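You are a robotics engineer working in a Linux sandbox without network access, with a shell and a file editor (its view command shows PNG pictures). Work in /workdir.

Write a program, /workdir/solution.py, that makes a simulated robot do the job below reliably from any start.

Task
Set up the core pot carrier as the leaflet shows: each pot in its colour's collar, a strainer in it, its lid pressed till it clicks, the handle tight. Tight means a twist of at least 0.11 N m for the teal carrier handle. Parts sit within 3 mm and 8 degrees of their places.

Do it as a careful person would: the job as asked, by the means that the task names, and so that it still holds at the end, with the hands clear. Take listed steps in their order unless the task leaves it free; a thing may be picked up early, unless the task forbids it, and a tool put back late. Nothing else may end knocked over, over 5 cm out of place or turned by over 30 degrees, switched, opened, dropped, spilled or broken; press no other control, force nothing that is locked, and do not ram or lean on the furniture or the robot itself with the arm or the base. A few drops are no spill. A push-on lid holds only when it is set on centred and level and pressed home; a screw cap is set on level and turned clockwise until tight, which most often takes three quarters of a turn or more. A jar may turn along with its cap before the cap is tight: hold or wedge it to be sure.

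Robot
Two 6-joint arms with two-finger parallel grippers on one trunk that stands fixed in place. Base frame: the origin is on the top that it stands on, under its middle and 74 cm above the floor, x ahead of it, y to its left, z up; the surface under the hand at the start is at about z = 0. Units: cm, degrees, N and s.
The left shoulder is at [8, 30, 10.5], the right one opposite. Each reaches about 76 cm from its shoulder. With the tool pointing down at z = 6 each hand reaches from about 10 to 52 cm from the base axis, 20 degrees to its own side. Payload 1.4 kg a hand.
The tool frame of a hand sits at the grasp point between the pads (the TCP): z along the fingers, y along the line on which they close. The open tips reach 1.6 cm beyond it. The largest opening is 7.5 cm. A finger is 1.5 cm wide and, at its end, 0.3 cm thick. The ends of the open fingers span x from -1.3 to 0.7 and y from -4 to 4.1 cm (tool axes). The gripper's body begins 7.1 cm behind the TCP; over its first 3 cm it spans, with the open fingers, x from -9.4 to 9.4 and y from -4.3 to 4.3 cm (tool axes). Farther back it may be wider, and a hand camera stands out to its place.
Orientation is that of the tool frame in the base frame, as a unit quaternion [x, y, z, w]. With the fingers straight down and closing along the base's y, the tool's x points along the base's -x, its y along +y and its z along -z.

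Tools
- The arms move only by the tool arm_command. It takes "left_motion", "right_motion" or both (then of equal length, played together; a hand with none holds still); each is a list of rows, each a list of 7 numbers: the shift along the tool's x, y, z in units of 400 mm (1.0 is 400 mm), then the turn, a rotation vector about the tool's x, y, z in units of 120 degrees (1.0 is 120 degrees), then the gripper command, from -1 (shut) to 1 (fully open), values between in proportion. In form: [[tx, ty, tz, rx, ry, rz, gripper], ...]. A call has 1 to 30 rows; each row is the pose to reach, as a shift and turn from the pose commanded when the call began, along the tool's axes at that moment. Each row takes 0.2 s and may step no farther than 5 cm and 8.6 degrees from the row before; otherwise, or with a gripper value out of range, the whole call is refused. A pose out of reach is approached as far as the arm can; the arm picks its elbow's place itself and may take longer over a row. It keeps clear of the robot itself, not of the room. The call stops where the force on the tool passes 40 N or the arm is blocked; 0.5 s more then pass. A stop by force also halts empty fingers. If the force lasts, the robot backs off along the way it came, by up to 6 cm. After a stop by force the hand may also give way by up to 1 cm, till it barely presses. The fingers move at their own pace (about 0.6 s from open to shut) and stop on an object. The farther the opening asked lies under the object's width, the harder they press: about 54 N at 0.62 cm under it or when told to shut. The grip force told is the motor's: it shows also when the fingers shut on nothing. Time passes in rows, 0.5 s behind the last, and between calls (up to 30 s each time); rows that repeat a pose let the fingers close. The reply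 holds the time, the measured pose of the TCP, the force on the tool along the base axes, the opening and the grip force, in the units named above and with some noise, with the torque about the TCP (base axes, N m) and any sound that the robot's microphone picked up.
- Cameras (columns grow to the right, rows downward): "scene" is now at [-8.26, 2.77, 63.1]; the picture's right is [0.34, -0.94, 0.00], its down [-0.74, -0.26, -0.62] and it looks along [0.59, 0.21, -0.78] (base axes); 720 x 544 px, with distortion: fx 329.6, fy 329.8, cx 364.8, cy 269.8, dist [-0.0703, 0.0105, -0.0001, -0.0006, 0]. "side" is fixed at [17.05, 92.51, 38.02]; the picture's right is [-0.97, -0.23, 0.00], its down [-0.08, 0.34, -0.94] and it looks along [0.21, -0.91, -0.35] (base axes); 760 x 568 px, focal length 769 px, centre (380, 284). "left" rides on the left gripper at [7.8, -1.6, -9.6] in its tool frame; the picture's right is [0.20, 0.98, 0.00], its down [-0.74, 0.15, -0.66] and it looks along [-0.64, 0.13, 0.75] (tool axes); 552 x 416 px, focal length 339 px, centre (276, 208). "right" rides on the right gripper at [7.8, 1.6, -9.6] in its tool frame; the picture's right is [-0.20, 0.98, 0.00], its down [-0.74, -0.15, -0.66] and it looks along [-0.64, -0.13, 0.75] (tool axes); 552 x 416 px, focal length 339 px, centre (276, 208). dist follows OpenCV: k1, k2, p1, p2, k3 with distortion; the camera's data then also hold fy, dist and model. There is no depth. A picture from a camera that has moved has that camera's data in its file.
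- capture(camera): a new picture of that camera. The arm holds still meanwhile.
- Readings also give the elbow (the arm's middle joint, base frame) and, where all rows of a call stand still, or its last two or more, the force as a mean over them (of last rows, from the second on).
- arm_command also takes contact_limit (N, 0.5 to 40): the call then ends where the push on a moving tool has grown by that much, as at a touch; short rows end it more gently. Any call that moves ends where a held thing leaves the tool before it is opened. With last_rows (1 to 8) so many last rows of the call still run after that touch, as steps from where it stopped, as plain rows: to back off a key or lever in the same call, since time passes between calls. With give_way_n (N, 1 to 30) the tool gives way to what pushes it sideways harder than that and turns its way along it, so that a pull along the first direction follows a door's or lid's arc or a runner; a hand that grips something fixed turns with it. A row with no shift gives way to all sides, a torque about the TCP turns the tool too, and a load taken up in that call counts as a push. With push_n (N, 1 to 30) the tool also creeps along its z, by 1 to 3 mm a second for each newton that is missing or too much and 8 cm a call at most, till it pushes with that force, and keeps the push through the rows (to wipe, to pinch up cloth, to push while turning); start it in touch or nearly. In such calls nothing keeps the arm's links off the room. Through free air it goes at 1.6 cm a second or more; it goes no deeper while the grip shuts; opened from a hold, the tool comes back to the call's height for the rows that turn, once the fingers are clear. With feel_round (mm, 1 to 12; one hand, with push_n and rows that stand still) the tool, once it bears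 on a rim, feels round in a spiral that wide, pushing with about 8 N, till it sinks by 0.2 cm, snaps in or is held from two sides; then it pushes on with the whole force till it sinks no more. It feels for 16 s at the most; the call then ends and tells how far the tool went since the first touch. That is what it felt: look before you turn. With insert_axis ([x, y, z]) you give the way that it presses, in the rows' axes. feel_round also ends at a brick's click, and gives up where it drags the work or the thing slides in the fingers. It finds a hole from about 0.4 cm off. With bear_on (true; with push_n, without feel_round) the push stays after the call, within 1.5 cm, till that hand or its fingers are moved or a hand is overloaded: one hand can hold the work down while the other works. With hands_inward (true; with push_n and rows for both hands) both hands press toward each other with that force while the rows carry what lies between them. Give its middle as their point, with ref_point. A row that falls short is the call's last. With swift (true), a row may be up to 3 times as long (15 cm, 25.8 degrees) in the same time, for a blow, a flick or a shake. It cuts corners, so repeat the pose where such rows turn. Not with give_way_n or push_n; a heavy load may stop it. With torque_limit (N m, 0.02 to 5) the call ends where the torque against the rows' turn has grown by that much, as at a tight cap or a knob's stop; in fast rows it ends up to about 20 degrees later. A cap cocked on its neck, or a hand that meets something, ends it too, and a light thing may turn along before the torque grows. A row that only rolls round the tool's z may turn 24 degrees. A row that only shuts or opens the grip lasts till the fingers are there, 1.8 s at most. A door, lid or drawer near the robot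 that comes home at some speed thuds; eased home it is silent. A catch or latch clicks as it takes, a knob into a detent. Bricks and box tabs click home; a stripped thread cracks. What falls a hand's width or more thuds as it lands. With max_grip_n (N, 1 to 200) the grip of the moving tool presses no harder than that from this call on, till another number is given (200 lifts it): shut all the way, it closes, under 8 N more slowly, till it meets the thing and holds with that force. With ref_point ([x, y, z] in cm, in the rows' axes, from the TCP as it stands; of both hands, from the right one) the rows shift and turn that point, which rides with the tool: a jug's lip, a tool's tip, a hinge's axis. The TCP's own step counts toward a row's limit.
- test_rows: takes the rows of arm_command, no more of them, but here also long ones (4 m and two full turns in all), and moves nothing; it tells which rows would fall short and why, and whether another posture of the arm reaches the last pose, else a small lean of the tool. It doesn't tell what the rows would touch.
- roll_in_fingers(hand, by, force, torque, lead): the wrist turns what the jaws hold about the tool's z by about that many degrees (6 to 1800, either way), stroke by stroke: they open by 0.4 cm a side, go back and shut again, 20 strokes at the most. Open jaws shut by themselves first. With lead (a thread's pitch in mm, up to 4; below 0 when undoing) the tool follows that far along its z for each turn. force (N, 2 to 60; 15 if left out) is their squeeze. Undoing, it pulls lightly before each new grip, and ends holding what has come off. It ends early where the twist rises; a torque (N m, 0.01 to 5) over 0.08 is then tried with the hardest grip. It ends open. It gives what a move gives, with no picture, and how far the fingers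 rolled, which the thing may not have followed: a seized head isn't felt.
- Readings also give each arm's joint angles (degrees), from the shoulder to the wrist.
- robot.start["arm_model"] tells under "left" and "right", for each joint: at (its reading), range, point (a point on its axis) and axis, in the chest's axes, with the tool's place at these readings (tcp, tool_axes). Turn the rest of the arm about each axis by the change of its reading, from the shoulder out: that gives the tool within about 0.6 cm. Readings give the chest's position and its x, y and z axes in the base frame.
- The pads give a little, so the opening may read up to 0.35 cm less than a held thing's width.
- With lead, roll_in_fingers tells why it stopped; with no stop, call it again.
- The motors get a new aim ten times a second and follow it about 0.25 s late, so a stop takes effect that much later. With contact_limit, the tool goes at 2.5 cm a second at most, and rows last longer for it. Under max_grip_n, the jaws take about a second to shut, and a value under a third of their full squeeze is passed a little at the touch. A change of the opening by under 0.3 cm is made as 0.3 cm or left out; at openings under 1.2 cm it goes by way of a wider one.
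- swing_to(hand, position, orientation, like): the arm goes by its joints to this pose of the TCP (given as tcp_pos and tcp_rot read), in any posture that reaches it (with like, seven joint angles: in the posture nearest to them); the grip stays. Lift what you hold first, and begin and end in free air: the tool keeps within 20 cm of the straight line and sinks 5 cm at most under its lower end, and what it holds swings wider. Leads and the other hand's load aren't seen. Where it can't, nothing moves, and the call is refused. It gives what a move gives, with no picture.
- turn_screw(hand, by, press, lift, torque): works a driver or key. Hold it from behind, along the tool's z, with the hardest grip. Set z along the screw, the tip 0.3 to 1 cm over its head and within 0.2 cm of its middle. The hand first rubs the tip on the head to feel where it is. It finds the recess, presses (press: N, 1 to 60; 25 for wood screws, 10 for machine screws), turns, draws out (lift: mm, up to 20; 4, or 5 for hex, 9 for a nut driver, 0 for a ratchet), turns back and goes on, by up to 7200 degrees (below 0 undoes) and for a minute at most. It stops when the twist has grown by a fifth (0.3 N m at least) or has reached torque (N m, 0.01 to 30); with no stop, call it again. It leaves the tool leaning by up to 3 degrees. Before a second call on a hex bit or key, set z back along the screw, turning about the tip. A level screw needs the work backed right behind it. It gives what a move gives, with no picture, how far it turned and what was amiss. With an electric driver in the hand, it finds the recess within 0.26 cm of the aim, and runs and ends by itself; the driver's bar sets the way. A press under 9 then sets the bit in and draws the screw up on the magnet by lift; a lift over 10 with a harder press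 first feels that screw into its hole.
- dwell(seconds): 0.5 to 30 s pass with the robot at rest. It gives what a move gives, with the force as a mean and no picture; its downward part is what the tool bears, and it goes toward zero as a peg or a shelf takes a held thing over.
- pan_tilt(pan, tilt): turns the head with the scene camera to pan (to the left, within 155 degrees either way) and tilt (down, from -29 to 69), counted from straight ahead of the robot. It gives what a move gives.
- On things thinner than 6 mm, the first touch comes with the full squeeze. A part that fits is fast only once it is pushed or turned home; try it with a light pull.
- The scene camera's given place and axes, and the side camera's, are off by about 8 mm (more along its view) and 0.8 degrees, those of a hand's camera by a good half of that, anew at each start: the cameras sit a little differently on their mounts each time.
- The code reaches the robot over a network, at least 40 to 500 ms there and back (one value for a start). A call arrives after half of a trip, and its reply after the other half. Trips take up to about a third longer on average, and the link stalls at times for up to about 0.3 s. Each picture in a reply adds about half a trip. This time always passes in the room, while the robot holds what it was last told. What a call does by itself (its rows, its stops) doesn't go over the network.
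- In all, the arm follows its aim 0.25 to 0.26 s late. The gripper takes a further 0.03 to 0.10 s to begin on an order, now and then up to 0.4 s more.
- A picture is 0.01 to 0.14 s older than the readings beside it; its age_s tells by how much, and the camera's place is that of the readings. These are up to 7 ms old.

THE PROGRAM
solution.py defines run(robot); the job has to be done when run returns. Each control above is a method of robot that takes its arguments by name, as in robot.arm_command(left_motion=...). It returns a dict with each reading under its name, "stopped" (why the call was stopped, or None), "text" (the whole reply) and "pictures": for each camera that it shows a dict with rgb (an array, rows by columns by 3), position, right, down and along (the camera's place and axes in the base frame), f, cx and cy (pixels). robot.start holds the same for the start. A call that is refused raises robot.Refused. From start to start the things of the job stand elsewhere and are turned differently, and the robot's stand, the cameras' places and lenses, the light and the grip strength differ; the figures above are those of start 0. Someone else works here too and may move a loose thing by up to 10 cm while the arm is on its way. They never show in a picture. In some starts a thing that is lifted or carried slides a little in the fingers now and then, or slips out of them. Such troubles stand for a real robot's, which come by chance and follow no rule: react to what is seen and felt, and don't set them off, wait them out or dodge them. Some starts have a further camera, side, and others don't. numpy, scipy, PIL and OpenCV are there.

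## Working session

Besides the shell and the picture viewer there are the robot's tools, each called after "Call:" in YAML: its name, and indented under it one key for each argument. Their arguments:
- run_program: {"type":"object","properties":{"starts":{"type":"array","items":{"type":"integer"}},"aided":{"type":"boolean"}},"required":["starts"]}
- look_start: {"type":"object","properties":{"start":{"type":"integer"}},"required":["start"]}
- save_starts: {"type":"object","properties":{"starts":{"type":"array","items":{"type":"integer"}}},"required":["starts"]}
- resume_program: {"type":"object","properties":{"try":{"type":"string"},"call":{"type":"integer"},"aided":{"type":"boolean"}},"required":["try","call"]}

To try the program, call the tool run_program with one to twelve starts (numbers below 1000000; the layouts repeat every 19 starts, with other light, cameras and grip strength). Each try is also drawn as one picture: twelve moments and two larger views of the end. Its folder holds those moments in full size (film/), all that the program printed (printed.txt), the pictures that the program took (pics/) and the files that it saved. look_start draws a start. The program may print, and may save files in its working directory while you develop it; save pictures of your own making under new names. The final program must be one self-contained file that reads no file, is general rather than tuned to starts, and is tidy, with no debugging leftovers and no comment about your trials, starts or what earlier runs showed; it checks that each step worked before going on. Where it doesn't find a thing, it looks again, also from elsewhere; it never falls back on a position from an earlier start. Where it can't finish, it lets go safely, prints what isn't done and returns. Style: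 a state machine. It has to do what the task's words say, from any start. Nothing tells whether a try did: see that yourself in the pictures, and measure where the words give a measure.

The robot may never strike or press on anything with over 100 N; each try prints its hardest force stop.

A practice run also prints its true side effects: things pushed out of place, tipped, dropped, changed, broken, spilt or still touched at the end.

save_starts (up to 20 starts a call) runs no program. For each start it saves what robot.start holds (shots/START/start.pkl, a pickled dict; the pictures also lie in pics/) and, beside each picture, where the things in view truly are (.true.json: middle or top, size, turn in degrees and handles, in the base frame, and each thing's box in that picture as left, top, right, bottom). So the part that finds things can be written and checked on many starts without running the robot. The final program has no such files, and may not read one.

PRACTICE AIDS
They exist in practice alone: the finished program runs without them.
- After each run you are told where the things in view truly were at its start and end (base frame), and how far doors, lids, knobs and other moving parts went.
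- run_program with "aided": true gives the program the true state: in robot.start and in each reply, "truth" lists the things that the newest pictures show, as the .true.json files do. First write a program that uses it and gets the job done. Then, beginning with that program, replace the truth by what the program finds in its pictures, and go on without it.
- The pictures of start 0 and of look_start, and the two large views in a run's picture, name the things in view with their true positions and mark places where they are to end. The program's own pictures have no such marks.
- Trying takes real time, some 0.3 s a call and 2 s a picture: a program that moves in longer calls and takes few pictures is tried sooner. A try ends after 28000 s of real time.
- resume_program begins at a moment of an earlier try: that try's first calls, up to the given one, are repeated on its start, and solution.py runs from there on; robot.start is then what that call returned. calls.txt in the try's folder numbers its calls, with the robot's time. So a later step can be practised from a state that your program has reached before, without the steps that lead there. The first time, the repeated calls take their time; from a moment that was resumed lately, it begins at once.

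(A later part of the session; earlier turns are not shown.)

```bash
cd /workdir && cat src/c_belief.py src/d_arm.py
```

```text
# ---------------------------------------------------------------------------------------------- believing

def skew(v):
    return np.cross(np.eye(3), v)


class Frame:
    """Something with an uncertain pose in the frame of its parent, or of the base if it has none."""

    def __init__(self, belief, parent, local, doubt):
        self.parent, self.local = parent, local
        belief.enrol(self, doubt)

    def pose(self):
        return self.parent.pose() @ self.local if self.parent else self.local

    def slopes(self, pivot):
        """How a frame at pivot that it carries moves with its errors."""
        R = self.parent.pose().R if self.parent else np.eye(3)
        return np.block([[R, -skew(pivot - self.pose().p) @ R], [np.zeros((3, 3)), R]])

    def nudge(self, step):
        self.local = self.local.moved(step)


class Belief:
    """One Kalman filter over the errors of the arms, the cameras and the things."""

    def __init__(self):
        self.members, self.P = [], np.zeros((0, 0))

    def enrol(self, member, doubt):
        member.slot = np.arange(len(self.P), len(self.P) + len(doubt))
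        self.members.append(member)
        self.P = block_diag(self.P, doubt)

    def loosen(self, slot, doubt, kept=1.0):
        """Scales the errors in slot by kept and adds fresh doubt to them."""
        kept = np.broadcast_to(kept, len(slot))
        self.P[slot] *= kept[:, None]
        self.P[:, slot] *= kept
        self.P[np.ix_(slot, slot)] += doubt

    def slopes(self, frame, other):
        """How the frame moves against the other with each error."""
        pivot, J = frame.pose().p, np.zeros((6, len(self.P)))
        for link, sign in ((frame, 1), (other, -1)):
            while link:
                J[:, link.slot] += sign * link.slopes(pivot)
                link = link.parent
        return J

    def doubt(self, frame, other):
        J = self.slopes(frame, other)
        return J @ self.P @ J.T

    def attach(self, frame, parent):
        """Lets the frame ride with another parent from now on."""
        into = parent.pose().inverse() if parent else upright(np.zeros(3))
        J = block_diag(into.R, into.R) @ self.slopes(frame, parent)
        rows = J @ self.P
        self.P[frame.slot], self.P[:, frame.slot] = rows, rows.T
        self.P[np.ix_(frame.slot, frame.slot)] = rows @ J.T
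        frame.parent, frame.local = parent, into @ frame.pose()

    def absorb(self, frame, camera, fit, noise):
        """Takes in a fit that was made with the frame's pose as its prior, and with doubt plus noise."""
        J = self.slopes(frame, camera)
        cross = self.P @ J.T
        doubt = J @ cross + noise
        pull = (fit.information + np.linalg.inv(doubt)) @ fit.pose.step_from(frame.pose())
        gain = cross @ np.linalg.inv(np.eye(6) + fit.information @ doubt)
        self.P -= gain @ fit.information @ cross.T
        self.P = (self.P + self.P.T) / 2
        for member in self.members:
            member.nudge(gain[member.slot] @ pull)
# ---------------------------------------------------------------------------------------------- moving

WIDE = 7.5
FINGER_POINTS = np.array([  # x, y from the inner face, z and a radius
    (0.55, 0.28, 1.6, 0), (-0.55, 0.28, 1.6, 0), (0.55, 0, 1.6, 0), (-0.55, 0, 1.6, 0), (0.55, 0.45, 0.8, 0),
    (-1.3, 0.3, 0.8, 0), (0.55, 0.65, 0, 0), (-0.7, 0.65, 0, 0), (-2.1, 0.3, 0, 0.1), (0.5, 0.8, -1.5, 0.4),
    (-1.4, 0.8, -1.5, 0.4), (-3.5, 0.2, -1.5, 0.4), (0.4, 1.5, -3.5, 0.8), (-3, 1.2, -3.5, 0.8), (-6.3, 0.2, -3.5, 0.7),
    (0.3, 2.2, -5, 1.0), (-4, 1.8, -5, 1.0), (-9.1, 0.2, -4.9, 1.0)])
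BODY_POINTS = np.array([(x, y, -8, 1.8) for x in (-8.4, -4.4, -0.4) for y in (-3.2, 0, 3.2)]
                       + [(-4.4, 0, z, 3.8) for z in (-11, -14, -17)] + [(2.5, 0, -11.6, 1.8)])


class Stopped(Exception):
    """A move ended before its last row."""


class Arm:
    """An arm, whose hand truly lies off its readings by joint offsets, play and sag under its own weight."""

    parent = None
    PLAY = np.array([0.14, 0.04, 0.04, 0.07, 0.07, 0.07])
    DRAG = np.array([0.14, 0.30, 0.25, 0.23, 0.27, 0.21])  # how far friction keeps each joint behind its command

    def __init__(self, link, side, belief):
        start = link.robot.start
        self.link, self.side, self.belief = link, side, belief
        self.chain = Chain(start["arm_model"][side], np.array(start["chest position"]))
        self.sign = 1 if side == "left" else -1
        self.errors = np.r_[np.zeros(12), 0.1, 0.1, 0.9, 2.2]
        belief.enrol(self, np.diag(np.r_[np.full(6, 2.0), self.PLAY, 0.25, 0.3, 0.8, 0.6] ** 2))
        self.angles = self.held = self.pressed = None
        self.grip, self.fingers_seen = 1.0, 0
        self.note(start)
        self.park = self.tucked(self.true[0])
        self.command, self.command_known = self.read, False
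        self.mount = self.read.inverse() @ camera_pose(start["pictures"][side])
        self.camera = Camera(belief, side, self, self.mount, spread(0.35, 0.35))

    @property
    def parked(self):
        return abs(self.true - self.park).max() < 8

    @property
    def empty(self):
        return not self.held or self.opening < 2 * self.held.radius - 0.8

    def note(self, reply):
        self.opening = reply[self.side + "_gripper_width"]
        self.force, self.torque = np.array(reply[self.side + "_ft_force"]), np.array(reply[self.side + "_torque"])
        self.note_pose(Pose(Rotation.from_quat(reply[self.side + "_tcp_rot"]).as_matrix(), reply[self.side + "_tcp_pos"]))

    def note_pose(self, read):
        angles = self.chain.inverse(read.R, read.p)
        if self.angles is not None:
            change = bends(angles - self.angles)
            kept = np.exp(-np.maximum(abs(change) - 0.05, 0) / 0.8)
            self.errors[6:12] *= kept
            self.belief.loosen(self.slot[6:12], np.diag(self.PLAY ** 2 * (1 - kept ** 2)), kept)
            self.belief.loosen(self.slot[:6], np.diag(1e-5 * np.minimum(abs(change), 30)))
        self.read, self.angles = read, angles
        self.nudge(0.0)

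    def torques(self, angles):
        """What the weights of the links put on shoulder, elbow and the wrist's two bending joints (N m)."""
        shoulder, elbow, fore, wrist = self.chain.joints(angles)
        R, p = self.chain.forward(angles)
        masses = ((0.8, (shoulder + elbow) / 2), (0.6, elbow), (0.6, (elbow + fore) / 2), (0.4, fore), (0.7, wrist),
                  (0.65, p + R @ (-4.4, 0, -9)))
        across, sideways = self.axes(angles)
        pivots = ((shoulder, across, 0), (elbow, across, 2), (fore, across, 4), (wrist, sideways, 5))
        return 0.098 * np.stack([sum(mass * np.sum(np.cross(pivot - at, UP) * axis, -1) for mass, at in masses[first:])
                                 for pivot, axis, first in pivots], -1)

    @staticmethod
    def axes(angles):
        return heading(angles[..., 0] + 90), (about(2, angles[..., 0]) @ about(1, angles[..., 3]))[..., 0]

    def correction(self, angles):
        change = np.zeros_like(angles) + self.errors[:6] + self.errors[6:12]
        change[..., 1:5] += self.errors[12:] * self.torques(angles)
        return unbend(change)

    def readings_for(self, angles):
        return angles - self.correction(angles - self.correction(angles))

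    def nudge(self, step):
        self.errors += step
        self.true = self.angles + self.correction(self.angles)
        self.hand = Pose(*self.chain.forward(self.true))

    def pose(self):
        return self.hand

    def slopes(self, pivot):
        shoulder, elbow, fore, wrist = self.chain.joints(self.true)
        across, sideways = self.axes(self.true)
        axes = np.array([UP, across, across, across, sideways, self.hand.axis]) * np.pi / 180
        twists = np.c_[np.cross(axes, pivot - np.array([self.chain.base, shoulder, elbow, fore, wrist, wrist])), axes].T
        return np.c_[twists, twists, twists[:, 1:5] * self.torques(self.angles)]

    def margin(self, angles):
        return self.chain.margin(self.readings_for(angles))

    def balls(self, angles, opening):
        """Middles and radii of balls that cover the hand and then, in the last four, the end of the forearm."""
        finger = FINGER_POINTS + (0, opening / 2, 0, 0)
        points = np.vstack([finger, finger * (1, -1, 1, 1), BODY_POINTS, (7.9, -1.6 * self.sign, -11.2, 2.6)])
        R, p = self.chain.forward(angles)
        _, elbow, fore, wrist = self.chain.joints(angles)
        links = np.stack([wrist - 5.5 * self.axes(angles)[1], fore, (2 * fore + elbow) / 3, (fore + 2 * elbow) / 3], -2)
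        hand = points[:, :3] @ np.swapaxes(R, -1, -2) + p[..., None, :]
        return np.concatenate([hand, links], -2), np.r_[points[:, 3], 3.6, 4.8, 4, 4]

    def hulls(self, own):
        """Sets of points whose hulls cover the arm in a picture; its own camera needs the fingers exactly."""
        shapes = [self.hand((FINGER + (0, self.opening / 2, 0)) * (1, sign, 1)) for sign in (1, -1)]
        cube = np.array(np.meshgrid(*[(-0.8, 0.8)] * 3)).reshape(3, -1).T
        shoulder, elbow, fore, wrist = self.chain.joints(self.true)
        limbs = [(self.chain.base + 3 * UP, shoulder, 5.0), (shoulder, elbow, 4.5)]
        if not own:
            limbs += [(elbow + 2 * UP, fore + 2 * UP, 5.5), (fore, wrist, 5.5), (wrist, self.hand((-4.4, 0, -8)), 6.0),
                      (self.hand((-4.4, 0, -11.5)), self.camera.pose().p, 2.0)]
        return shapes + [np.vstack([a + size * cube, b + size * cube]) for a, b, size in limbs]

    def tucked(self, swing):
        """Joint angles with the hand high and drawn in."""
        return self.chain.inverse(pointing(swing, 20.0), self.chain.base + 28 * heading(swing) + 20 * UP)

    def angles_for(self, pose):
        return self.chain.inverse(pose.R, pose.p)

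    def tipped(self, pose, pivot):
        """The pose, with the fingers swung outward about the pivot if the wrist can't bend as far as it asks."""
        across = heading(bearing(pose.p - self.chain.base) - 90)
        R = turn(np.radians(np.arange(0, 31, 2))[:, None] * across)
        p = pivot + R @ (pose.p - pivot)
        first = np.argmax(self.margin(self.chain.inverse(R @ pose.R, p)) > 2)
        return Pose(R[first] @ pose.R, p[first])

    def aim(self):
        """Where the hand is or, while something holds it back, where it is told to be."""
        return self.hand if self.pressed is None else Pose(*self.chain.forward(self.pressed))

    def send(self, rows, **options):
        reply = self.link.call("arm_command", **{self.side + "_motion": rows}, **options)
        if reply["stopped"] or "out of reach" in reply["text"] or (self.held and self.empty):
            self.command, self.command_known, self.pressed = self.read, False, None
            raise Stopped(reply["stopped"] or "")

    def pass_through(self, points, rest, **options):
        """One call through joint angles, with each joint's command led by as much as it will drag."""
        wanted, leads = self.readings_for(points), [np.zeros(6)]
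        for change in bends(np.diff(np.vstack([self.angles, wanted]), axis=0)):
            leads.append(np.clip(leads[-1] + 2 * change, -self.DRAG, self.DRAG))
        R, p = self.chain.forward(wanted + unbend(np.array(leads[1:])))
        shifts, turns = (p - self.command.p) @ self.command.R, np.degrees(rotvec(self.command.R.T @ R))
        rows = np.c_[shifts / 40, turns / 120, np.full(len(points), self.grip)].tolist()
        self.send(rows + rows[-1:] * rest, **options)
        miss = self.read.step_from(Pose(*self.chain.forward(wanted[-1])))
        held_back = np.linalg.norm(miss[:3]) > 0.25 and self.force @ unit(miss[:3]) > 3
        self.command = Pose(R[-1], p[-1]).moved(miss * (0.0 if held_back else 0.25 if self.command_known else 0.8))
        self.command_known, self.pressed = True, points[-1] if held_back else None

    def follow(self, path, pace=3.5, opening=None, rest=0, spin=6.0, **options):
        """Moves through the joint angles of path, by pace cm and spin degrees a row at most."""
        if opening is not None:
            self.grip = grip_for(opening)
        path = np.vstack([self.angles_for(self.aim()), path[1:]])
        R, p = self.chain.forward(path)
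        turns = np.degrees(np.linalg.norm(rotvec(np.swapaxes(R[:-1], 1, 2) @ R[1:]), axis=1))
        effort = np.r_[0, np.cumsum(np.maximum(np.linalg.norm(np.diff(p, axis=0), axis=1) / pace, turns / spin) + 1e-6)]
        marks = np.linspace(0, effort[-1], int(np.ceil(effort[-1])) + 1)[1:]
        points = np.stack([np.interp(marks, effort, column) for column in path.T], 1)
        pieces = np.array_split(points, int(np.ceil(len(points) / 26)))
        for piece in pieces:
            self.pass_through(piece, rest if piece is pieces[-1] else 0, **options)

    def glide(self, target, pace=2.0, rest=1, **options):
        """Moves the hand along the straight line to a pose."""
        start = self.aim()
        steps = np.linspace(0, 1, 12)[:, None] * target.step_from(start)
        self.follow(self.chain.inverse(turn(steps[:, 3:]) @ start.R, start.p + steps[:, :3]), pace, rest=rest, **options)

    def rise(self, height, pace=1.5):
        target = self.hand.shifted(height * UP)
        self.glide(self.tipped(target, target((0, 0, 1.6))), pace)

    def jaws(self, opening, **options):
        self.grip = grip_for(opening)
        self.send([[0.0] * 6 + [self.grip]] * 2, **options)


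def grip_for(opening):
    return float(np.clip((opening - 3.8) / 3.75, -1, 1))


def camera_pose(picture):
    u, _, vt = np.linalg.svd(np.array([picture["right"], picture["down"], picture["along"]], float).T)
    return Pose(u @ vt, picture["position"])


class Camera(Frame):
    def __init__(self, belief, name, parent, local, doubt):
        super().__init__(belief, parent, local, doubt)
        self.name, self.balance = name, Balance()


class Link:
    """The robot's controls; passes each reply's readings on to the arms."""

    def __init__(self, robot, belief):
        self.robot, self.clicks = robot, 0
        self.arms = [Arm(self, side, belief) for side in ("left", "right")]

    def call(self, control, **arguments):
        reply = getattr(self.robot, control)(**arguments)
        if "left_tcp_pos" in reply:
            for arm in self.arms:
                arm.note(reply)
        self.clicks += any(sound in str(reply.get("heard")) for sound in ("snap", "click"))
        return reply
```

```bash
cd /workdir && cat src/e_bench.py
```

```text
# ---------------------------------------------------------------------------------------------- the bench

FIXED = spread(1e-3, 1e-3)
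ANYWHERE = spread((3, 3, 0.01), 0.02)
MAP_STEP = 0.4


class Thing(Frame):
    """The disc or a part. Its parent is the arm that holds it, the disc once it is seated, or nothing."""

    def __init__(self, belief, kind, colour=None):
        super().__init__(belief, None, upright(np.zeros(3)), FIXED)
        self.belief, self.kind, self.colour = belief, kind, colour
        self.drums = [] if kind == "disc" else part_drums(kind, colour)
        self.known = self.fast = False
        self.vague = kind == "handle"  # its posture has yet to be seen from close by
        self.berth, self.tries, self.stuck = None, 0, 0

    def __str__(self):
        return " ".join(word for word in (self.colour or self.berth, self.kind) if word)

    def put(self, parent, local, doubt):
        self.parent, self.local, self.known = parent, local, True
        self.belief.loosen(self.slot, doubt, 0.0)

    @property
    def loose(self):
        return self.known and self.parent is None

    @property
    def tilt(self):
        return angle_between(self.pose().axis, UP)

    @property
    def radius(self):
        return max(drum.radius for drum in self.drums)

    @property
    def height(self):
        return max(drum.high for drum in self.drums)

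    def middle(self):
        return self.pose()((0, 0, self.height / 2))

    def resting(self, place, yaw, tilt):
        """Its pose when tipped by tilt toward yaw, with its middle over the place and its lowest edge on it."""
        R = about(2, yaw) @ about(1, tilt)
        lowest = min(z * R[2, 2] - drum.radius * abs(R[2, 0]) for drum in self.drums for z in (drum.low, drum.high))
        return Pose(R, place - at_height(R[:, 2] * self.height / 2, lowest))


class Bench:
    """What is known of the table and of the things on it, and the ways to learn more from pictures."""

    def __init__(self, robot):
        self.belief = Belief()
        self.link = Link(robot, self.belief)
        self.arms = self.link.arms
        self.head = Frame(self.belief, None, camera_pose(robot.start["pictures"]["scene"]), FIXED)
        self.scene = Camera(self.belief, "scene", self.head, upright(np.zeros(3)), spread(0.7, 0.7))
        self.disc = Thing(self.belief, "disc")
        self.parts = [Thing(self.belief, kind, colour if kind == "pot" else None) for kind in SHAPES for colour in COLOURS]
        self.parts.append(Thing(self.belief, "handle"))
        self.leaflet = self.cloth = None
        self.rim = np.zeros((0, 2), np.float32)
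        self.grid = level_grid((25, 0), 90, MAP_STEP)
        self.bare, self.usable = np.zeros((2,) + self.grid.shape[:2], bool)
        self.places = np.zeros((0, 3))
        self.refill()

    def seated(self, kind, colour):
        return next((part for part in self.parts if part.kind == kind and part.berth == colour), None)

    def filled(self):
        return {colour: [kind for kind in SHAPES if self.seated(kind, colour)] for colour in COLOURS}

    def refill(self):
        self.disc.drums = carrier_drums(self.filled())

    def view(self, picture, camera, fingers=False):
        if camera is self.scene:
            self.head.local = camera_pose(picture)
        else:
            camera.parent.note_pose(camera_pose(picture) @ camera.parent.mount.inverse())
        view = View(picture, camera)
        if fingers:
            self.find_fingers(view, camera.parent)
        for arm in self.arms:
            for hull in arm.hulls(arm is camera.parent):
                view.blind(hull)
        return view

    def look(self, camera, fingers=False):
        return self.view(self.link.call("capture", camera=camera.name)["pictures"][camera.name], camera, fingers)

    def find_fingers(self, view, arm):
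        """Learns from the fingertips how the camera sits on the hand."""
        noise = spread(0.03, 0.4)
        doubt = self.belief.doubt(arm, view.camera) + noise
        reaches = (20, 12, 7, 4, 3, 2) if np.trace(doubt[:3, :3]) > 0.05 else (5, 3, 2)
        fit = fit_outline(view, [Tips(arm.opening)], arm.pose(), doubt, reaches=reaches)
        if fit.support > 0.7:
            self.belief.absorb(arm, view.camera, fit, noise)
            view.pose = view.camera.pose()
            arm.fingers_seen += 1

    def noise(self, view, thing):
        """What one outline may be off by, however sharp it looks."""
        sight = thing.middle() - view.pose.p
        pixel = np.linalg.norm(sight) / view.focal[0]
        noise = spread(0.25 * pixel, 0.1 if thing is self.disc else 20 * pixel)
        depth = 1.2 if view.camera is self.scene or thing.parent in self.arms else 0.4
        noise[:3, :3] += np.outer(sight, sight) * (depth * pixel / thing.radius) ** 2
        return noise

    def screens(self, view, thing):
        """The drums of other things that may stand between the camera and the thing."""
        sight, found = unit(thing.middle() - view.pose.p), []
        for other in self.parts + [self.disc]:
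            if other.known and other is not thing:
                aside = np.linalg.norm(np.cross(other.middle() - view.pose.p, sight))
                if aside < thing.radius + other.radius + (thing.height + other.height) / 2:
                    found += [(drum, other.pose()) for drum in other.drums if not drum.through]
        return found

    def measure(self, view, thing, start=None):
        """Fits the thing's outline; the fit's surprise tells how far that is from what was believed."""
        doubt = self.belief.doubt(thing, view.camera) + self.noise(view, thing)
        pixels = np.sqrt(np.trace(doubt[:3, :3])) * view.focal[0] / np.linalg.norm(thing.middle() - view.pose.p)
        reaches = [reach for reach in (14, 9, 6) if reach < 2 * pixels + 3 and not (start and reach > 6)] + [4, 3, 2]
        fit = fit_outline(view, thing.drums, thing.pose(), doubt, self.screens(view, thing), reaches, start)
        step = fit.pose.step_from(thing.pose())
        fit.surprise = step @ np.linalg.solve(doubt, step)
        return fit

    def confirm(self, view, thing, start=None, least=0.5):
        """Measures the thing and takes the result in, if it is sound."""
        fit = self.measure(view, thing, start)
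        if fit.support < least or fit.hits < 14 or fit.surprise > 30:
            return False
        self.belief.absorb(thing, view.camera, fit, self.noise(view, thing))
        view.pose = view.camera.pose()
        return True

    def recover(self, view, thing, extra, least=0.5):
        """Confirms a thing that may have shifted: extra is the doubt to add if it fits clearly better elsewhere."""
        plain, local, P = self.measure(view, thing), thing.local, self.belief.P.copy()
        if plain.support < 0.85:
            self.belief.loosen(thing.slot, extra)
            doubt = self.belief.doubt(thing, view.camera)
            slopes = pose_slopes(view, thing.middle()[None], thing.pose().p)[0]
            inverse = np.linalg.inv(slopes @ doubt @ slopes.T)
            offsets = level_grid((0, 0), 60, 10).reshape(-1, 3)[:, :2]
            rarity = np.sum(offsets @ inverse * offsets, 1)
            offsets = offsets[np.argsort(rarity)[:min(21, np.sum(rarity < 8))]]
            fits = [self.measure(view, thing, thing.pose().moved(step)) for step in offsets @ inverse @ slopes @ doubt]
            best = max(fits, key=lambda fit: fit.merit - fit.surprise / 2)
            if best.merit > plain.merit + 0.15 * plain.count + 2 and self.confirm(view, thing, best.pose, least):
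                return True
            thing.local, self.belief.P = local, P
        return self.confirm(view, thing, least=least - 0.1)

    def in_view(self, view, thing):
        """The share of the thing that the picture shows, were it where it is believed to be."""
        pose = thing.pose()
        points = np.vstack([pose(arc(drum.radius, z, step=45) + drum.middle) for drum in thing.drums
                            for z in (drum.high, (drum.low + drum.high) / 2)])
        shown = (view.sample(view.clear, view.project(points)) > 0.99) & ((points - view.pose.p) @ view.pose.axis > 3)
        if shown.any():
            for drum, place in self.screens(view, thing):
                shown &= ~drum.hides(place.inverse()(points), place.inverse()(view.pose.p))
        return shown.mean()

    def ground(self, view, place, radius):
        """The height of what a part at the place rests on."""
        if self.disc.known and span(place, self.disc.pose().p) < DISC_RADIUS:
            return DISC_TOP
        tray, table = (template_score(view, at_height(place, 0)[None], arc(radius + 0.8, 0.2), stuff)[0][0]
                       for stuff in ("tray", "table"))
        return TRAY_TOP if tray > table else 0.0

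    def find_disc(self, view):
        disc = self.disc
        if disc.known and np.trace(self.belief.doubt(disc, view.camera)[:3, :3]) < 0.5 and self.confirm(view, disc):
            return True
        around, extent = (disc.pose().p, 14) if disc.known else ((35, 0), 40)
        rough, score, collars = search_disc(view, self.filled(), around, extent)
        if score < 1.5 or len(collars) < 3:
            return False
        before = disc.known, disc.local, self.belief.P.copy()
        for moved in (False, True)[not disc.known:]:
            if moved:
                disc.put(None, rough, spread((3, 3, 0.01), (0.01, 0.01, 15)))
            doubt = self.belief.doubt(disc, view.camera) + self.noise(view, disc)
            if self.confirm(view, disc, pose_from_collars(view, collars, disc.pose(), doubt, rough)):
                return True
        disc.known, disc.local, self.belief.P = before
        return False

    def open_places(self, but=None):
        """The places on the table where nothing else is known to be."""
        places = self.places
        for other in self.parts + [self.disc]:
            if other.loose and other is not but:
                places = places[span(places, other.middle()) > other.radius + 0.8]
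        return places

    def settle(self, view, part, place):
        """Tries whether the part stands at the place."""
        part.put(None, upright(at_height(place, self.ground(view, place, part.radius))), ANYWHERE)
        part.known = self.in_view(view, part) > 0.5 and self.confirm(view, part, part.pose(), 0.6)
        return part.known

    def find_again(self, view, part):
        """Looks for a loose part where it is believed to be. It is forgotten if it is clearly gone."""
        shown = self.in_view(view, part)
        if shown < 0.4:
            return False
        if part.vague:
            return shown > 0.8 and self.rummage(view, part, part.middle(), 5)
        if np.trace(self.belief.doubt(part, view.camera)[:3, :3]) < 0.3 and self.confirm(view, part, least=0.6):
            return True
        was = part.pose().p
        if part.kind in SHAPES and part.tilt < 4 and was[2] < 1:
            places = self.open_places(part)
            for place in search_standing(view, part.kind, part.drums[0].stuff, places[span(places, was) < 3])[:1]:
                if self.confirm(view, part, upright(at_height(place, was[2]))) or (shown > 0.7 and self.settle(view, part, place)):
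                    return True
        elif self.recover(view, part, spread((0.7, 0.7, 0.1), 3), 0.6):
            return True
        part.known &= bool(shown < 0.8)
        return False

    def blobs(self, view, part):
        """Middles and long directions of the patches on the table that may be the part, the largest first."""
        stuff = part.drums[0].stuff
        mask = cv2.morphologyEx(np.uint8(view.like(stuff) * view.clear > 0.5), cv2.MORPH_CLOSE, np.ones((3, 3), np.uint8))
        for other in self.parts + [self.disc]:
            for drum in other.drums if other.known and other is not part else ():
                if drum.stuff == stuff or (drum.stuff, stuff) == ("disc", "strainer"):
                    rims = np.vstack([arc(drum.radius + 0.15, z, step=20) for z in (drum.low, drum.high)]) + drum.middle
                    if np.min((other.pose()(rims) - view.pose.p) @ view.pose.axis) > 2:
                        cv2.fillConvexPoly(mask, cv2.convexHull(np.int32(view.project(other.pose()(rims)))), 0)
        side_area = sum(2 * drum.radius * (drum.high - drum.low) for drum in part.drums)
        for pixels in patches(cv2.morphologyEx(mask, cv2.MORPH_OPEN, np.ones((3, 3), np.uint8)), 25)[:12]:
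            places = view.on_level(pixels, part.radius + TRAY_TOP / 2)[:, :2]
            middle = at_height(places.mean(0), 0)
            area = len(pixels) * (np.linalg.norm(middle - view.pose.p) / view.focal[0]) ** 2
            if 0.35 < area / side_area < 3.5 and span(self.places, middle).min(initial=9) < 1:
                yield middle, bearing(np.linalg.eigh(np.cov(places.T))[1][:, 1])

    def rummage(self, view, part, around=None, within=np.inf):
        """Looks for a part in whatever posture it may rest; it stays vague if it is seen from afar only."""
        before, options = (part.known, part.local, self.belief.P.copy()), []
        for middle, along in self.blobs(view, part):
            if around is None or span(middle, around) < within:
                place = at_height(middle, self.ground(view, middle, part.radius + 0.5))
                for yaw, tilt in [(0, 0), (0, 180)] + [(along + yaw, 90) for yaw in range(0, 360, 30 if part.kind in SHAPES else 180)]:
                    pose = part.resting(place, yaw, tilt)
                    doubt = spread((1.2, 1.2, 0.3), (4, 4, 15)) if tilt == 90 or place[2] > 1 else ANYWHERE
                    part.put(None, pose, doubt)
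                    fit = self.measure(view, part)
                    options.append((fit.merit - fit.surprise, pose, doubt, fit.pose))
        if options:
            _, pose, doubt, found = max(options, key=lambda option: option[0])
            part.put(None, pose, doubt)
            close = np.linalg.norm(part.middle() - view.pose.p) < 36 and self.in_view(view, part) > 0.85
            if self.confirm(view, part, found, 0.55 if close else 0.35):
                part.vague = not close
                return True
        part.known, part.local, self.belief.P = before
        part.known &= around is None
        return False

    def discover(self, view):
        """Looks all over the picture for the parts whose places aren't known."""
        missing = sorted((part for part in self.parts if not part.known), key=lambda part: part.vague)
        for kind, stuff in dict.fromkeys((part.kind, part.drums[0].stuff) for part in missing if part.kind in SHAPES):
            wanted = [part for part in missing if part.drums[0].stuff == stuff]
            for place in search_standing(view, kind, stuff, self.open_places()):
                if wanted and self.settle(view, wanted[0], place):
                    wanted.pop(0)
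        for part in missing:
            if part.vague and not part.known:
                self.rummage(view, part)

    def sweep(self, view):
        """Updates all loose things from the picture; gives the parts that it showed where they were expected."""
        if not self.disc.known or self.in_view(view, self.disc) > 0.5:
            self.find_disc(view)
        loose = sorted((part for part in self.parts if part.loose), key=lambda part: np.linalg.norm(part.middle() - view.pose.p))
        found = [part for part in loose if self.find_again(view, part)]
        for part in loose:
            part.vague |= part.kind == "handle" and not part.known
        if self.disc.known:
            self.discover(view)
        return found

    def chart(self, view):
        """Notes the table, its bare places and the large obstacles from a picture of the scene camera."""
        rim = np.vstack([self.rim, table_outline(view)])
        if len(rim) > 2:
            self.rim = cv2.convexHull(rim)[:, 0]
        self.leaflet = search_leaflet(view) or self.leaflet
        self.bare |= view.sample(view.like("table") * view.clear, view.project(self.grid)) > 0.8
        usable = self.over_table(self.grid) > 0
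        usable &= np.min([span(self.grid, arm.chain.base) for arm in self.arms], 0) < 70
        if self.leaflet:
            behind = self.leaflet.inverse()(self.grid)
            usable &= (behind[..., 0] < -0.5) | (abs(behind[..., 1]) > LEAFLET_WIDTH / 2 + 1 + 0.5 * behind[..., 0])
        self.usable, self.places = usable, self.grid[usable]
        for pixels in patches(view.like("cloth") * view.clear > 0.5, 900)[:3]:
            middle = view.on_level(pixels.mean(0), 4.0)
            radius = np.sqrt(len(pixels) / np.pi) * np.linalg.norm(middle - view.pose.p) / view.focal[0]
            if self.over_table(middle) > -4 and (self.cloth is None or radius > self.cloth[1]):
                self.cloth = middle, radius

    def over_table(self, points):
        """How far inside the table's edge the points are."""
        if len(self.rim) < 3:
            return np.zeros(np.shape(points)[:-1])
        edges = unit(np.roll(self.rim, -1, 0) - self.rim)
        inward = np.stack([-edges[:, 1], edges[:, 0]], 1)
        return (points[..., :2] @ inward.T - np.sum(self.rim * inward, 1)).min(-1)

    def clearance(self, arm, angles, opening, ignore=()):
        """For each set of joint angles, the least gap between the arm, with what it holds, and all else."""
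        points, radii = arm.balls(angles, opening)
        shoulder, elbow = (joint[:, None] for joint in arm.chain.joints(angles)[:2])
        along = np.clip(np.sum((points - shoulder) * (elbow - shoulder), -1) / arm.chain.links[0] ** 2, 0, 1)
        own = np.linalg.norm(points - shoulder - along[..., None] * (elbow - shoulder), axis=-1) - 4.0 - radii
        gap = np.minimum(own[:, :-3].min(1), 2 * (points[..., 2] - radii).min(1))
        if arm.held and arm.held not in ignore:
            R, p = arm.chain.forward(angles)
            ring = arm.held.local(np.vstack([arc(arm.held.radius, z, step=45) for z in (0, arm.held.height)]))
            points = np.concatenate([points, ring @ np.swapaxes(R, 1, 2) + p[:, None]], 1)
            radii = np.r_[radii, np.zeros(len(ring))]
            gap = np.minimum(gap, points[:, -len(ring):, 2].min(1) - 1.2)
        gaps = [Drum(None, radius, 0, height, middle=middle).distance(points) for middle, radius, height in
                [(one.chain.base, 4.6, 11) for one in self.arms] + [((-6, 0), 6.5, 80)]]
        if self.disc.known:
            gaps.append(Drum(None, DISC_RADIUS, 0, 1.8, middle=self.disc.pose().p).distance(points))
        for part in self.parts:
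            if part.known and part not in ignore and part is not arm.held:
                local = part.pose().inverse()(points)
                gaps += [drum.distance(local) for drum in part.drums]
        if self.leaflet:
            beyond = abs(self.leaflet.inverse()(points) - (8, 0, LEAFLET_HEIGHT / 2 - 5))
            beyond -= (8, LEAFLET_WIDTH / 2 + 0.5, LEAFLET_HEIGHT / 2 + 5)
            gaps.append(np.linalg.norm(np.maximum(beyond, 0), axis=-1) + np.minimum(beyond.max(-1), 0) - 0.7)
        balls = [self.cloth] if self.cloth else []
        for other in self.arms:
            if other is not arm:
                balls += [(Pose(*other.chain.forward(other.park))((-2, 0, -7)), 13)]
                balls += [(joint, 9) for joint in other.chain.joints(other.park)]
        gaps += [np.linalg.norm(points - middle, axis=-1) - radius for middle, radius in balls]
        return np.minimum(gap, (np.min(gaps, 0) - radii).min(1))
```

```bash
cd /workdir && cat src/f_plan.py
```

```text
# ---------------------------------------------------------------------------------------------- planning

LIFT = 4.0  # how high the hand hovers over a place
TIP_HEIGHT = dict(pot=1.5, strainer=2.5, lid=0.7, handle=5.75)  # of the fingertips over an upright part's foot
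YAWS = np.arange(0.0, 360, 10)
SEAT_LEANS = {12: 0.0, 6: 0.15, 18: 0.3, 0: 0.5, 24: 1.2}  # leans of the hand, and what each costs
SCREW_LEANS = {0: 0.0, 6: 0.5, 12: 1.0, 20: 2.0}
# The hand's lean as it takes a part and as it leaves it, and what that costs; the part tips by the difference.
SHIFTS = tuple((lean, lean, cost) for lean, cost in {12: 0.0, 4: 0.1, 20: 0.2, 28: 0.6, -12: 0.8, -22: 1.2, 36: 1.5, 42: 2.5}.items())
HANDLE_TURNS = ((38, -52, 0.0), (30, -60, 0.1), (44, -46, 0.1), (-24, 66, 0.5), (-18, 72, 0.8))
PART_TURNS = ((44, -22, 0.0), (-22, 44, 0.0), (38, -20, 0.5), (-18, 40, 0.5))


def hold(height, lean, depth=0.0):
    """The hand's pose in the frame of a part whose axis passes, at a height, depth behind the fingertips."""
    R = pointing(0.0, lean)
    return Pose(R, UP * height - R @ (-0.1, 0, 1.6 - depth))


def grip_on(part, tilt, lean, turning):
    """The hold on a part that rests with a tilt of 0, 90 or 180 either way, for a hand with that lean."""
    if tilt == 0:
        return hold(TIP_HEIGHT[part.kind], lean)
    if part.kind == "handle" and (turning or abs(tilt) == 90):
        return hold(np.mean(HANDLE[3][1:]), tilt + lean, 0.5)
    return hold(part.height / 2, tilt + lean, 0.3)


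def all_round(place):
    return [upright(place, yaw) for yaw in YAWS]


def level_frames(pose, height, tilt):
    """The frames with a level y axis and about that tilt which describe a round part at the pose."""
    if abs(tilt) == 90:
        sense = np.sign(tilt)
        return [Pose(about(2, bearing(sense * pose.axis)) @ about(1, sense * angle_between(pose.axis, UP)), pose.p)]
    foot = pose((0, 0, height / 2)) - UP * height / 2 * np.cos(np.radians(tilt))
    return [Pose(about(2, yaw) @ about(1, tilt), foot) for yaw in YAWS]


def posture(tilt):
    return 90 * int(round(tilt / 90))


class Stance:
    """A pose of the hand, the pose that the part has then, and how awkward that is."""

    def __init__(self, cost, hand=None, part=None):
        self.cost, self.hand, self.part, self.stroke = cost, hand, part, 0.0


class Move:
    """One arm's taking of a part and setting it down, on the carrier if it has a berth."""

    def __init__(self, part, arm, opening, take, leave, cost, berth=None):
        self.part, self.arm, self.opening, self.take, self.leave, self.berth = part, arm, opening, take, leave, berth
        self.cost, self.tries = cost + take.cost + leave.cost, 0


def cheapest(options):
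    return min((option for option in options if option and np.isfinite(option.cost)), key=lambda option: option.cost, default=None)


class Planner:
    def __init__(self, bench):
        self.bench = bench

    def costs(self, arm, poses, grip, opening, ignore, lift=LIFT):
        """How awkward the grip is on a part at each of the poses, together with the way up from there."""
        R = np.array([pose.R for pose in poses])
        R, p = R @ grip.R, np.array([pose.p for pose in poses]) + R @ grip.p
        low, high = arm.chain.inverse(R, p), arm.chain.inverse(R, p + lift * UP)
        margin = np.minimum(arm.margin(low), arm.margin(high))
        cost, fits = np.full(len(p), np.inf), margin > 2
        if fits.any():
            gap = np.minimum(*(self.bench.clearance(arm, angles[fits], opening, ignore) for angles in (low, high)))
            cost[fits] = np.where(gap > 0.15, 0.5 / np.clip(gap, 0.15, 3), np.inf) + 5 / np.minimum(margin[fits], 30)
        return cost + 0.3 * (low[:, 5] / 90) ** 2

    def stance(self, arm, poses, grip, opening, ignore, lift=LIFT, extra=0.0):
        """The best way to stand with the grip on a part, which may have any of the poses."""
        cost = self.costs(arm, poses, grip, opening, ignore, lift) + extra
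        best = int(np.argmin(cost))
        return Stance(cost[best], poses[best] @ grip, poses[best])

    def taking(self, arm, part, poses, grip):
        """The stance and the opening with which to come down on a part."""
        for spare, extra in ((1.8, 0.0), (1.0, 0.8)):
            stance = self.stance(arm, poses, grip, 2 * part.radius + spare, [part], extra=extra)
            if stance.cost < 3:
                break
        return stance, 2 * part.radius + spare

    def leaving(self, arm, part, grip, berth, foot):
        """The stance in which a part is seated; for the handle, the one that begins the best stroke."""
        below = [part] + [other for other in self.bench.parts if other.berth == berth]
        if part.kind != "handle":
            return self.stance(arm, all_round(foot), grip, 2 * part.radius + 0.7, below)
        poses = all_round(foot)
        cost, stances = self.costs(arm, poses, grip, 2 * part.radius + 1.4, below, 1.3), []
        for steps in (12, 9, 6, 4):
            total = np.mean([np.roll(cost, k) for k in range(steps + 1)], 0) + 12 / steps
            best = int(np.argmin(total))
            stances.append(Stance(total[best], poses[best] @ grip, poses[best]))
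            stances[-1].stroke = YAWS[steps]
        return min(stances, key=lambda stance: stance.cost)

    def seating(self, part, pose, berth, foot):
        """The best move of a part that stands at the pose straight to its seat, where its foot is to be."""
        moves = []
        for arm in self.bench.arms:
            for lean, cost in (SCREW_LEANS if part.kind == "handle" else SEAT_LEANS).items():
                grip = grip_on(part, 0, lean, False)
                leave = self.leaving(arm, part, grip, berth, foot)
                if np.isfinite(leave.cost):
                    take, opening = self.taking(arm, part, level_frames(pose, part.height, 0), grip)
                    moves.append(Move(part, arm, opening, take, leave, cost, berth))
        return cheapest(moves)

    def spots(self, part, count=24):
        """Bare places on the table, well apart, that lie handy for the arm nearest the disc."""
        bench, room = self.bench, max(part.radius, part.height / 2) + 1.5
        free = cv2.distanceTransform(np.uint8(bench.bare), cv2.DIST_L2, 5) * MAP_STEP
        free = np.minimum(free, bench.over_table(bench.grid) - 4)
        for other in bench.parts + [bench.disc]:
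            if other.loose and other is not part:
                free = np.minimum(free, span(bench.grid, other.middle()) - max(other.radius, other.height / 2))
        main = min(bench.arms, key=lambda arm: span(arm.chain.base, bench.disc.pose().p))
        score = abs(span(bench.grid, main.chain.base) - 32) / 6 + span(bench.grid, part.middle()) / 20
        score += np.where(free < room, np.inf, 0.8 * np.maximum(room + 2 - free, 0))
        for _ in range(count):
            if np.isfinite(score.min()):
                spot = bench.grid[np.unravel_index(score.argmin(), score.shape)]
                score[span(bench.grid, spot) < 4.5] = np.inf
                yield spot

    def onward(self, part, spot, tilt, berth, foot):
        """For each yaw, how awkward the next move is of a part that is left on the spot with that tilt."""
        if posture(tilt) == 0:
            move = self.seating(part, upright(spot), berth, foot)
            return move.cost if move else 12.0
        costs = []
        for arm in self.bench.arms:
            for take, leave, cost in HANDLE_TURNS if part.kind == "handle" else PART_TURNS:
                rest = abs(posture(tilt)) * np.sign(leave - take)
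                poses = [part.resting(spot, yaw + 180 * (rest * tilt < 0), rest) for yaw in YAWS]
                costs.append(cost + self.costs(arm, poses, grip_on(part, rest, take, True), 2 * part.radius + 1.8, [part]))
        return np.min(costs, 0) + 5.0

    def transfer(self, part, leans, berth, foot):
        """The best move of a part to a bare place, with any of the pairs of leans, from where it can go on."""
        ways, moves, rest = [], [], posture(part.tilt)
        for arm in self.bench.arms:
            for take, leave, cost in leans:
                for tilt in {rest * np.sign(leave - take)} if leave != take else {rest, -rest}:
                    grip = grip_on(part, tilt, take, leave != take)
                    stance, opening = self.taking(arm, part, level_frames(part.pose(), part.height, tilt), grip)
                    if np.isfinite(stance.cost):
                        ways.append((stance.cost + cost, arm, grip, stance, opening, cost, tilt + take - leave))
        ways = sorted(ways, key=lambda way: way[0])[:5]
        for spot in self.spots(part) if ways else ():
            onward, found = {}, []
            for _, arm, grip, stance, opening, cost, tilt in ways:
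                poses = [part.resting(spot, yaw, tilt) for yaw in YAWS]
                if np.isfinite(self.costs(arm, poses, grip, opening, [part]).min()):
                    if posture(tilt) not in onward:
                        onward[posture(tilt)] = self.onward(part, spot, tilt, berth, foot)
                    leave = self.stance(arm, poses, grip, opening, [part], extra=onward[posture(tilt)])
                    found.append(Move(part, arm, opening, stance, leave, cost))
            moves += [cheapest(found)] if cheapest(found) else []
            if len(moves) >= 4 and cheapest(moves).cost < 4 + 2 * len(moves):
                break
        return cheapest(moves)

    def next_move(self, part, berth, foot):
        """The move that brings a loose part to its seat, or nearer to that."""
        if posture(part.tilt) == 0:
            move, good = self.seating(part, part.pose(), berth, foot), 4.5
        else:
            move, good = self.transfer(part, HANDLE_TURNS if part.kind == "handle" else PART_TURNS, berth, foot), 9.0
        if move and move.cost < good:
            return move
        return cheapest([move, self.transfer(part, SHIFTS, berth, foot)])

    def putting_away(self, arm, part):
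        """The stance in which a held part can be left on a bare place, as upright as the hand's hold allows."""
        grip = part.local.inverse()
        lean = np.degrees(np.arctan2(grip.axis[0], -grip.axis[2]))
        for tilt in sorted((0, 90, -90, 180, -180), key=lambda tilt: abs(lean - tilt - 10))[:2]:
            for spot in self.spots(part):
                stance = self.stance(arm, [part.resting(spot, yaw, tilt) for yaw in YAWS], grip, 2 * part.radius + 1.8, [part])
                if np.isfinite(stance.cost):
                    return stance
        return None

    def pressing(self, lid):
        """The move of shut fingertips onto the middle of a lid."""
        below = [part for part in self.bench.parts if part.berth == lid.berth]
        moves = []
        for arm in self.bench.arms:
            for lean, cost in SEAT_LEANS.items():
                stance = self.stance(arm, all_round(lid.pose().p), hold(lid.height, lean), 0.0, below, 3.0)
                moves.append(Move(lid, arm, 0.0, stance, stance, cost + 1.5 * arm.parked, lid.berth))
        return cheapest(moves)

    def viewpoint(self, arm, target, distance=24, roll=0, lean=10, lowest=12):
        """A pose from which the hand's camera has the target a little over the middle of its picture."""
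        yaw, leans, away = (a.ravel() for a in np.meshgrid(YAWS, np.arange(0, 50, 8), distance + np.arange(-4, 22, 4)))
        R = pointing(yaw, leans)
        p = target - R @ arm.mount.p - away[:, None] * (R @ arm.mount.R @ unit((0, -0.12, 1)))
        p[:, 2] = np.maximum(p[:, 2], lowest)
        angles = arm.chain.inverse(R, p)
        cost = abs(away - distance) / 8 + abs(leans - lean) / 25 + abs(angles[:, 5] - roll) / 50
        aside = np.sum(unit(target - p - R @ arm.mount.p) * (R @ arm.mount.axis), 1)
        fits = np.flatnonzero((arm.margin(angles) > 6) & (aside > 0.94))
        fits = fits[np.argsort(cost[fits])][:200]
        fits = fits[self.bench.clearance(arm, angles[fits], WIDE) > 3] if len(fits) else fits
        return Pose(R[fits[0]], p[fits[0]]) if len(fits) else None

    def parking(self, arm):
        """Joint angles with the hand high and swung outward, as far as it stays over the table."""
        for swing in arm.sign * np.arange(72.0, -1, -8):
            angles = arm.tucked(swing)
            inside = self.bench.over_table(arm.chain.base + 34 * heading(swing)) > 0
            if inside and self.bench.clearance(arm, angles[None], WIDE)[0] > 3:
                break
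        return angles

    @staticmethod
    def raised(arm, angles, height):
        """The same pose higher up, drawn in and tipped outward as far as the arm's reach asks."""
        R, p = arm.chain.forward(angles)
        share = np.linspace(0, 1, 11)[:, None]
        options = arm.chain.inverse(turn(0.5 * share * heading(angles[0] - 90)) @ R, p + height * UP - 6 * share * heading(angles[0]))
        margin = arm.margin(options)
        return options[np.argmax(margin > 3)] if margin.max() > 3 else angles

    def route(self, arm, goal, opening):
        """Joint angles along a clear way from where the arm is to the goal's."""
        start = arm.true

        def dense(keys):
            legs = [keys[0][None]]
            for a, b in zip(keys, keys[1:]):
                far = np.linalg.norm(arm.chain.forward(a)[1] - arm.chain.forward(b)[1]) + abs(a - b).max() / 6
                legs.append(np.linspace(a, b, int(far / 1.5) + 2)[1:])
            return np.vstack(legs)

        ways = [[]] + [[self.raised(arm, start, h), self.raised(arm, goal, h)] for h in (2.5, 5, 9, 14)]
        ways += [[way[0], arm.tucked(start[0]), arm.tucked(goal[0]), way[1]] for way in (ways[1], ways[3])]
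        ends = self.bench.clearance(arm, np.array([start, goal]), opening)
        best = (-np.inf, None)
        for way in ways:
            path = dense([start, *way, goal])
            places = arm.chain.forward(path)[1]
            needed = np.minimum(1.8, np.min(ends[:, None] - 0.1 + 0.25 * span(places[[0, -1], None], places), 0))
            spare = np.min(self.bench.clearance(arm, path, opening) - needed)
            if spare > best[0]:
                best = (spare, path)
            if spare >= 0:
                break
        return best[1]
```

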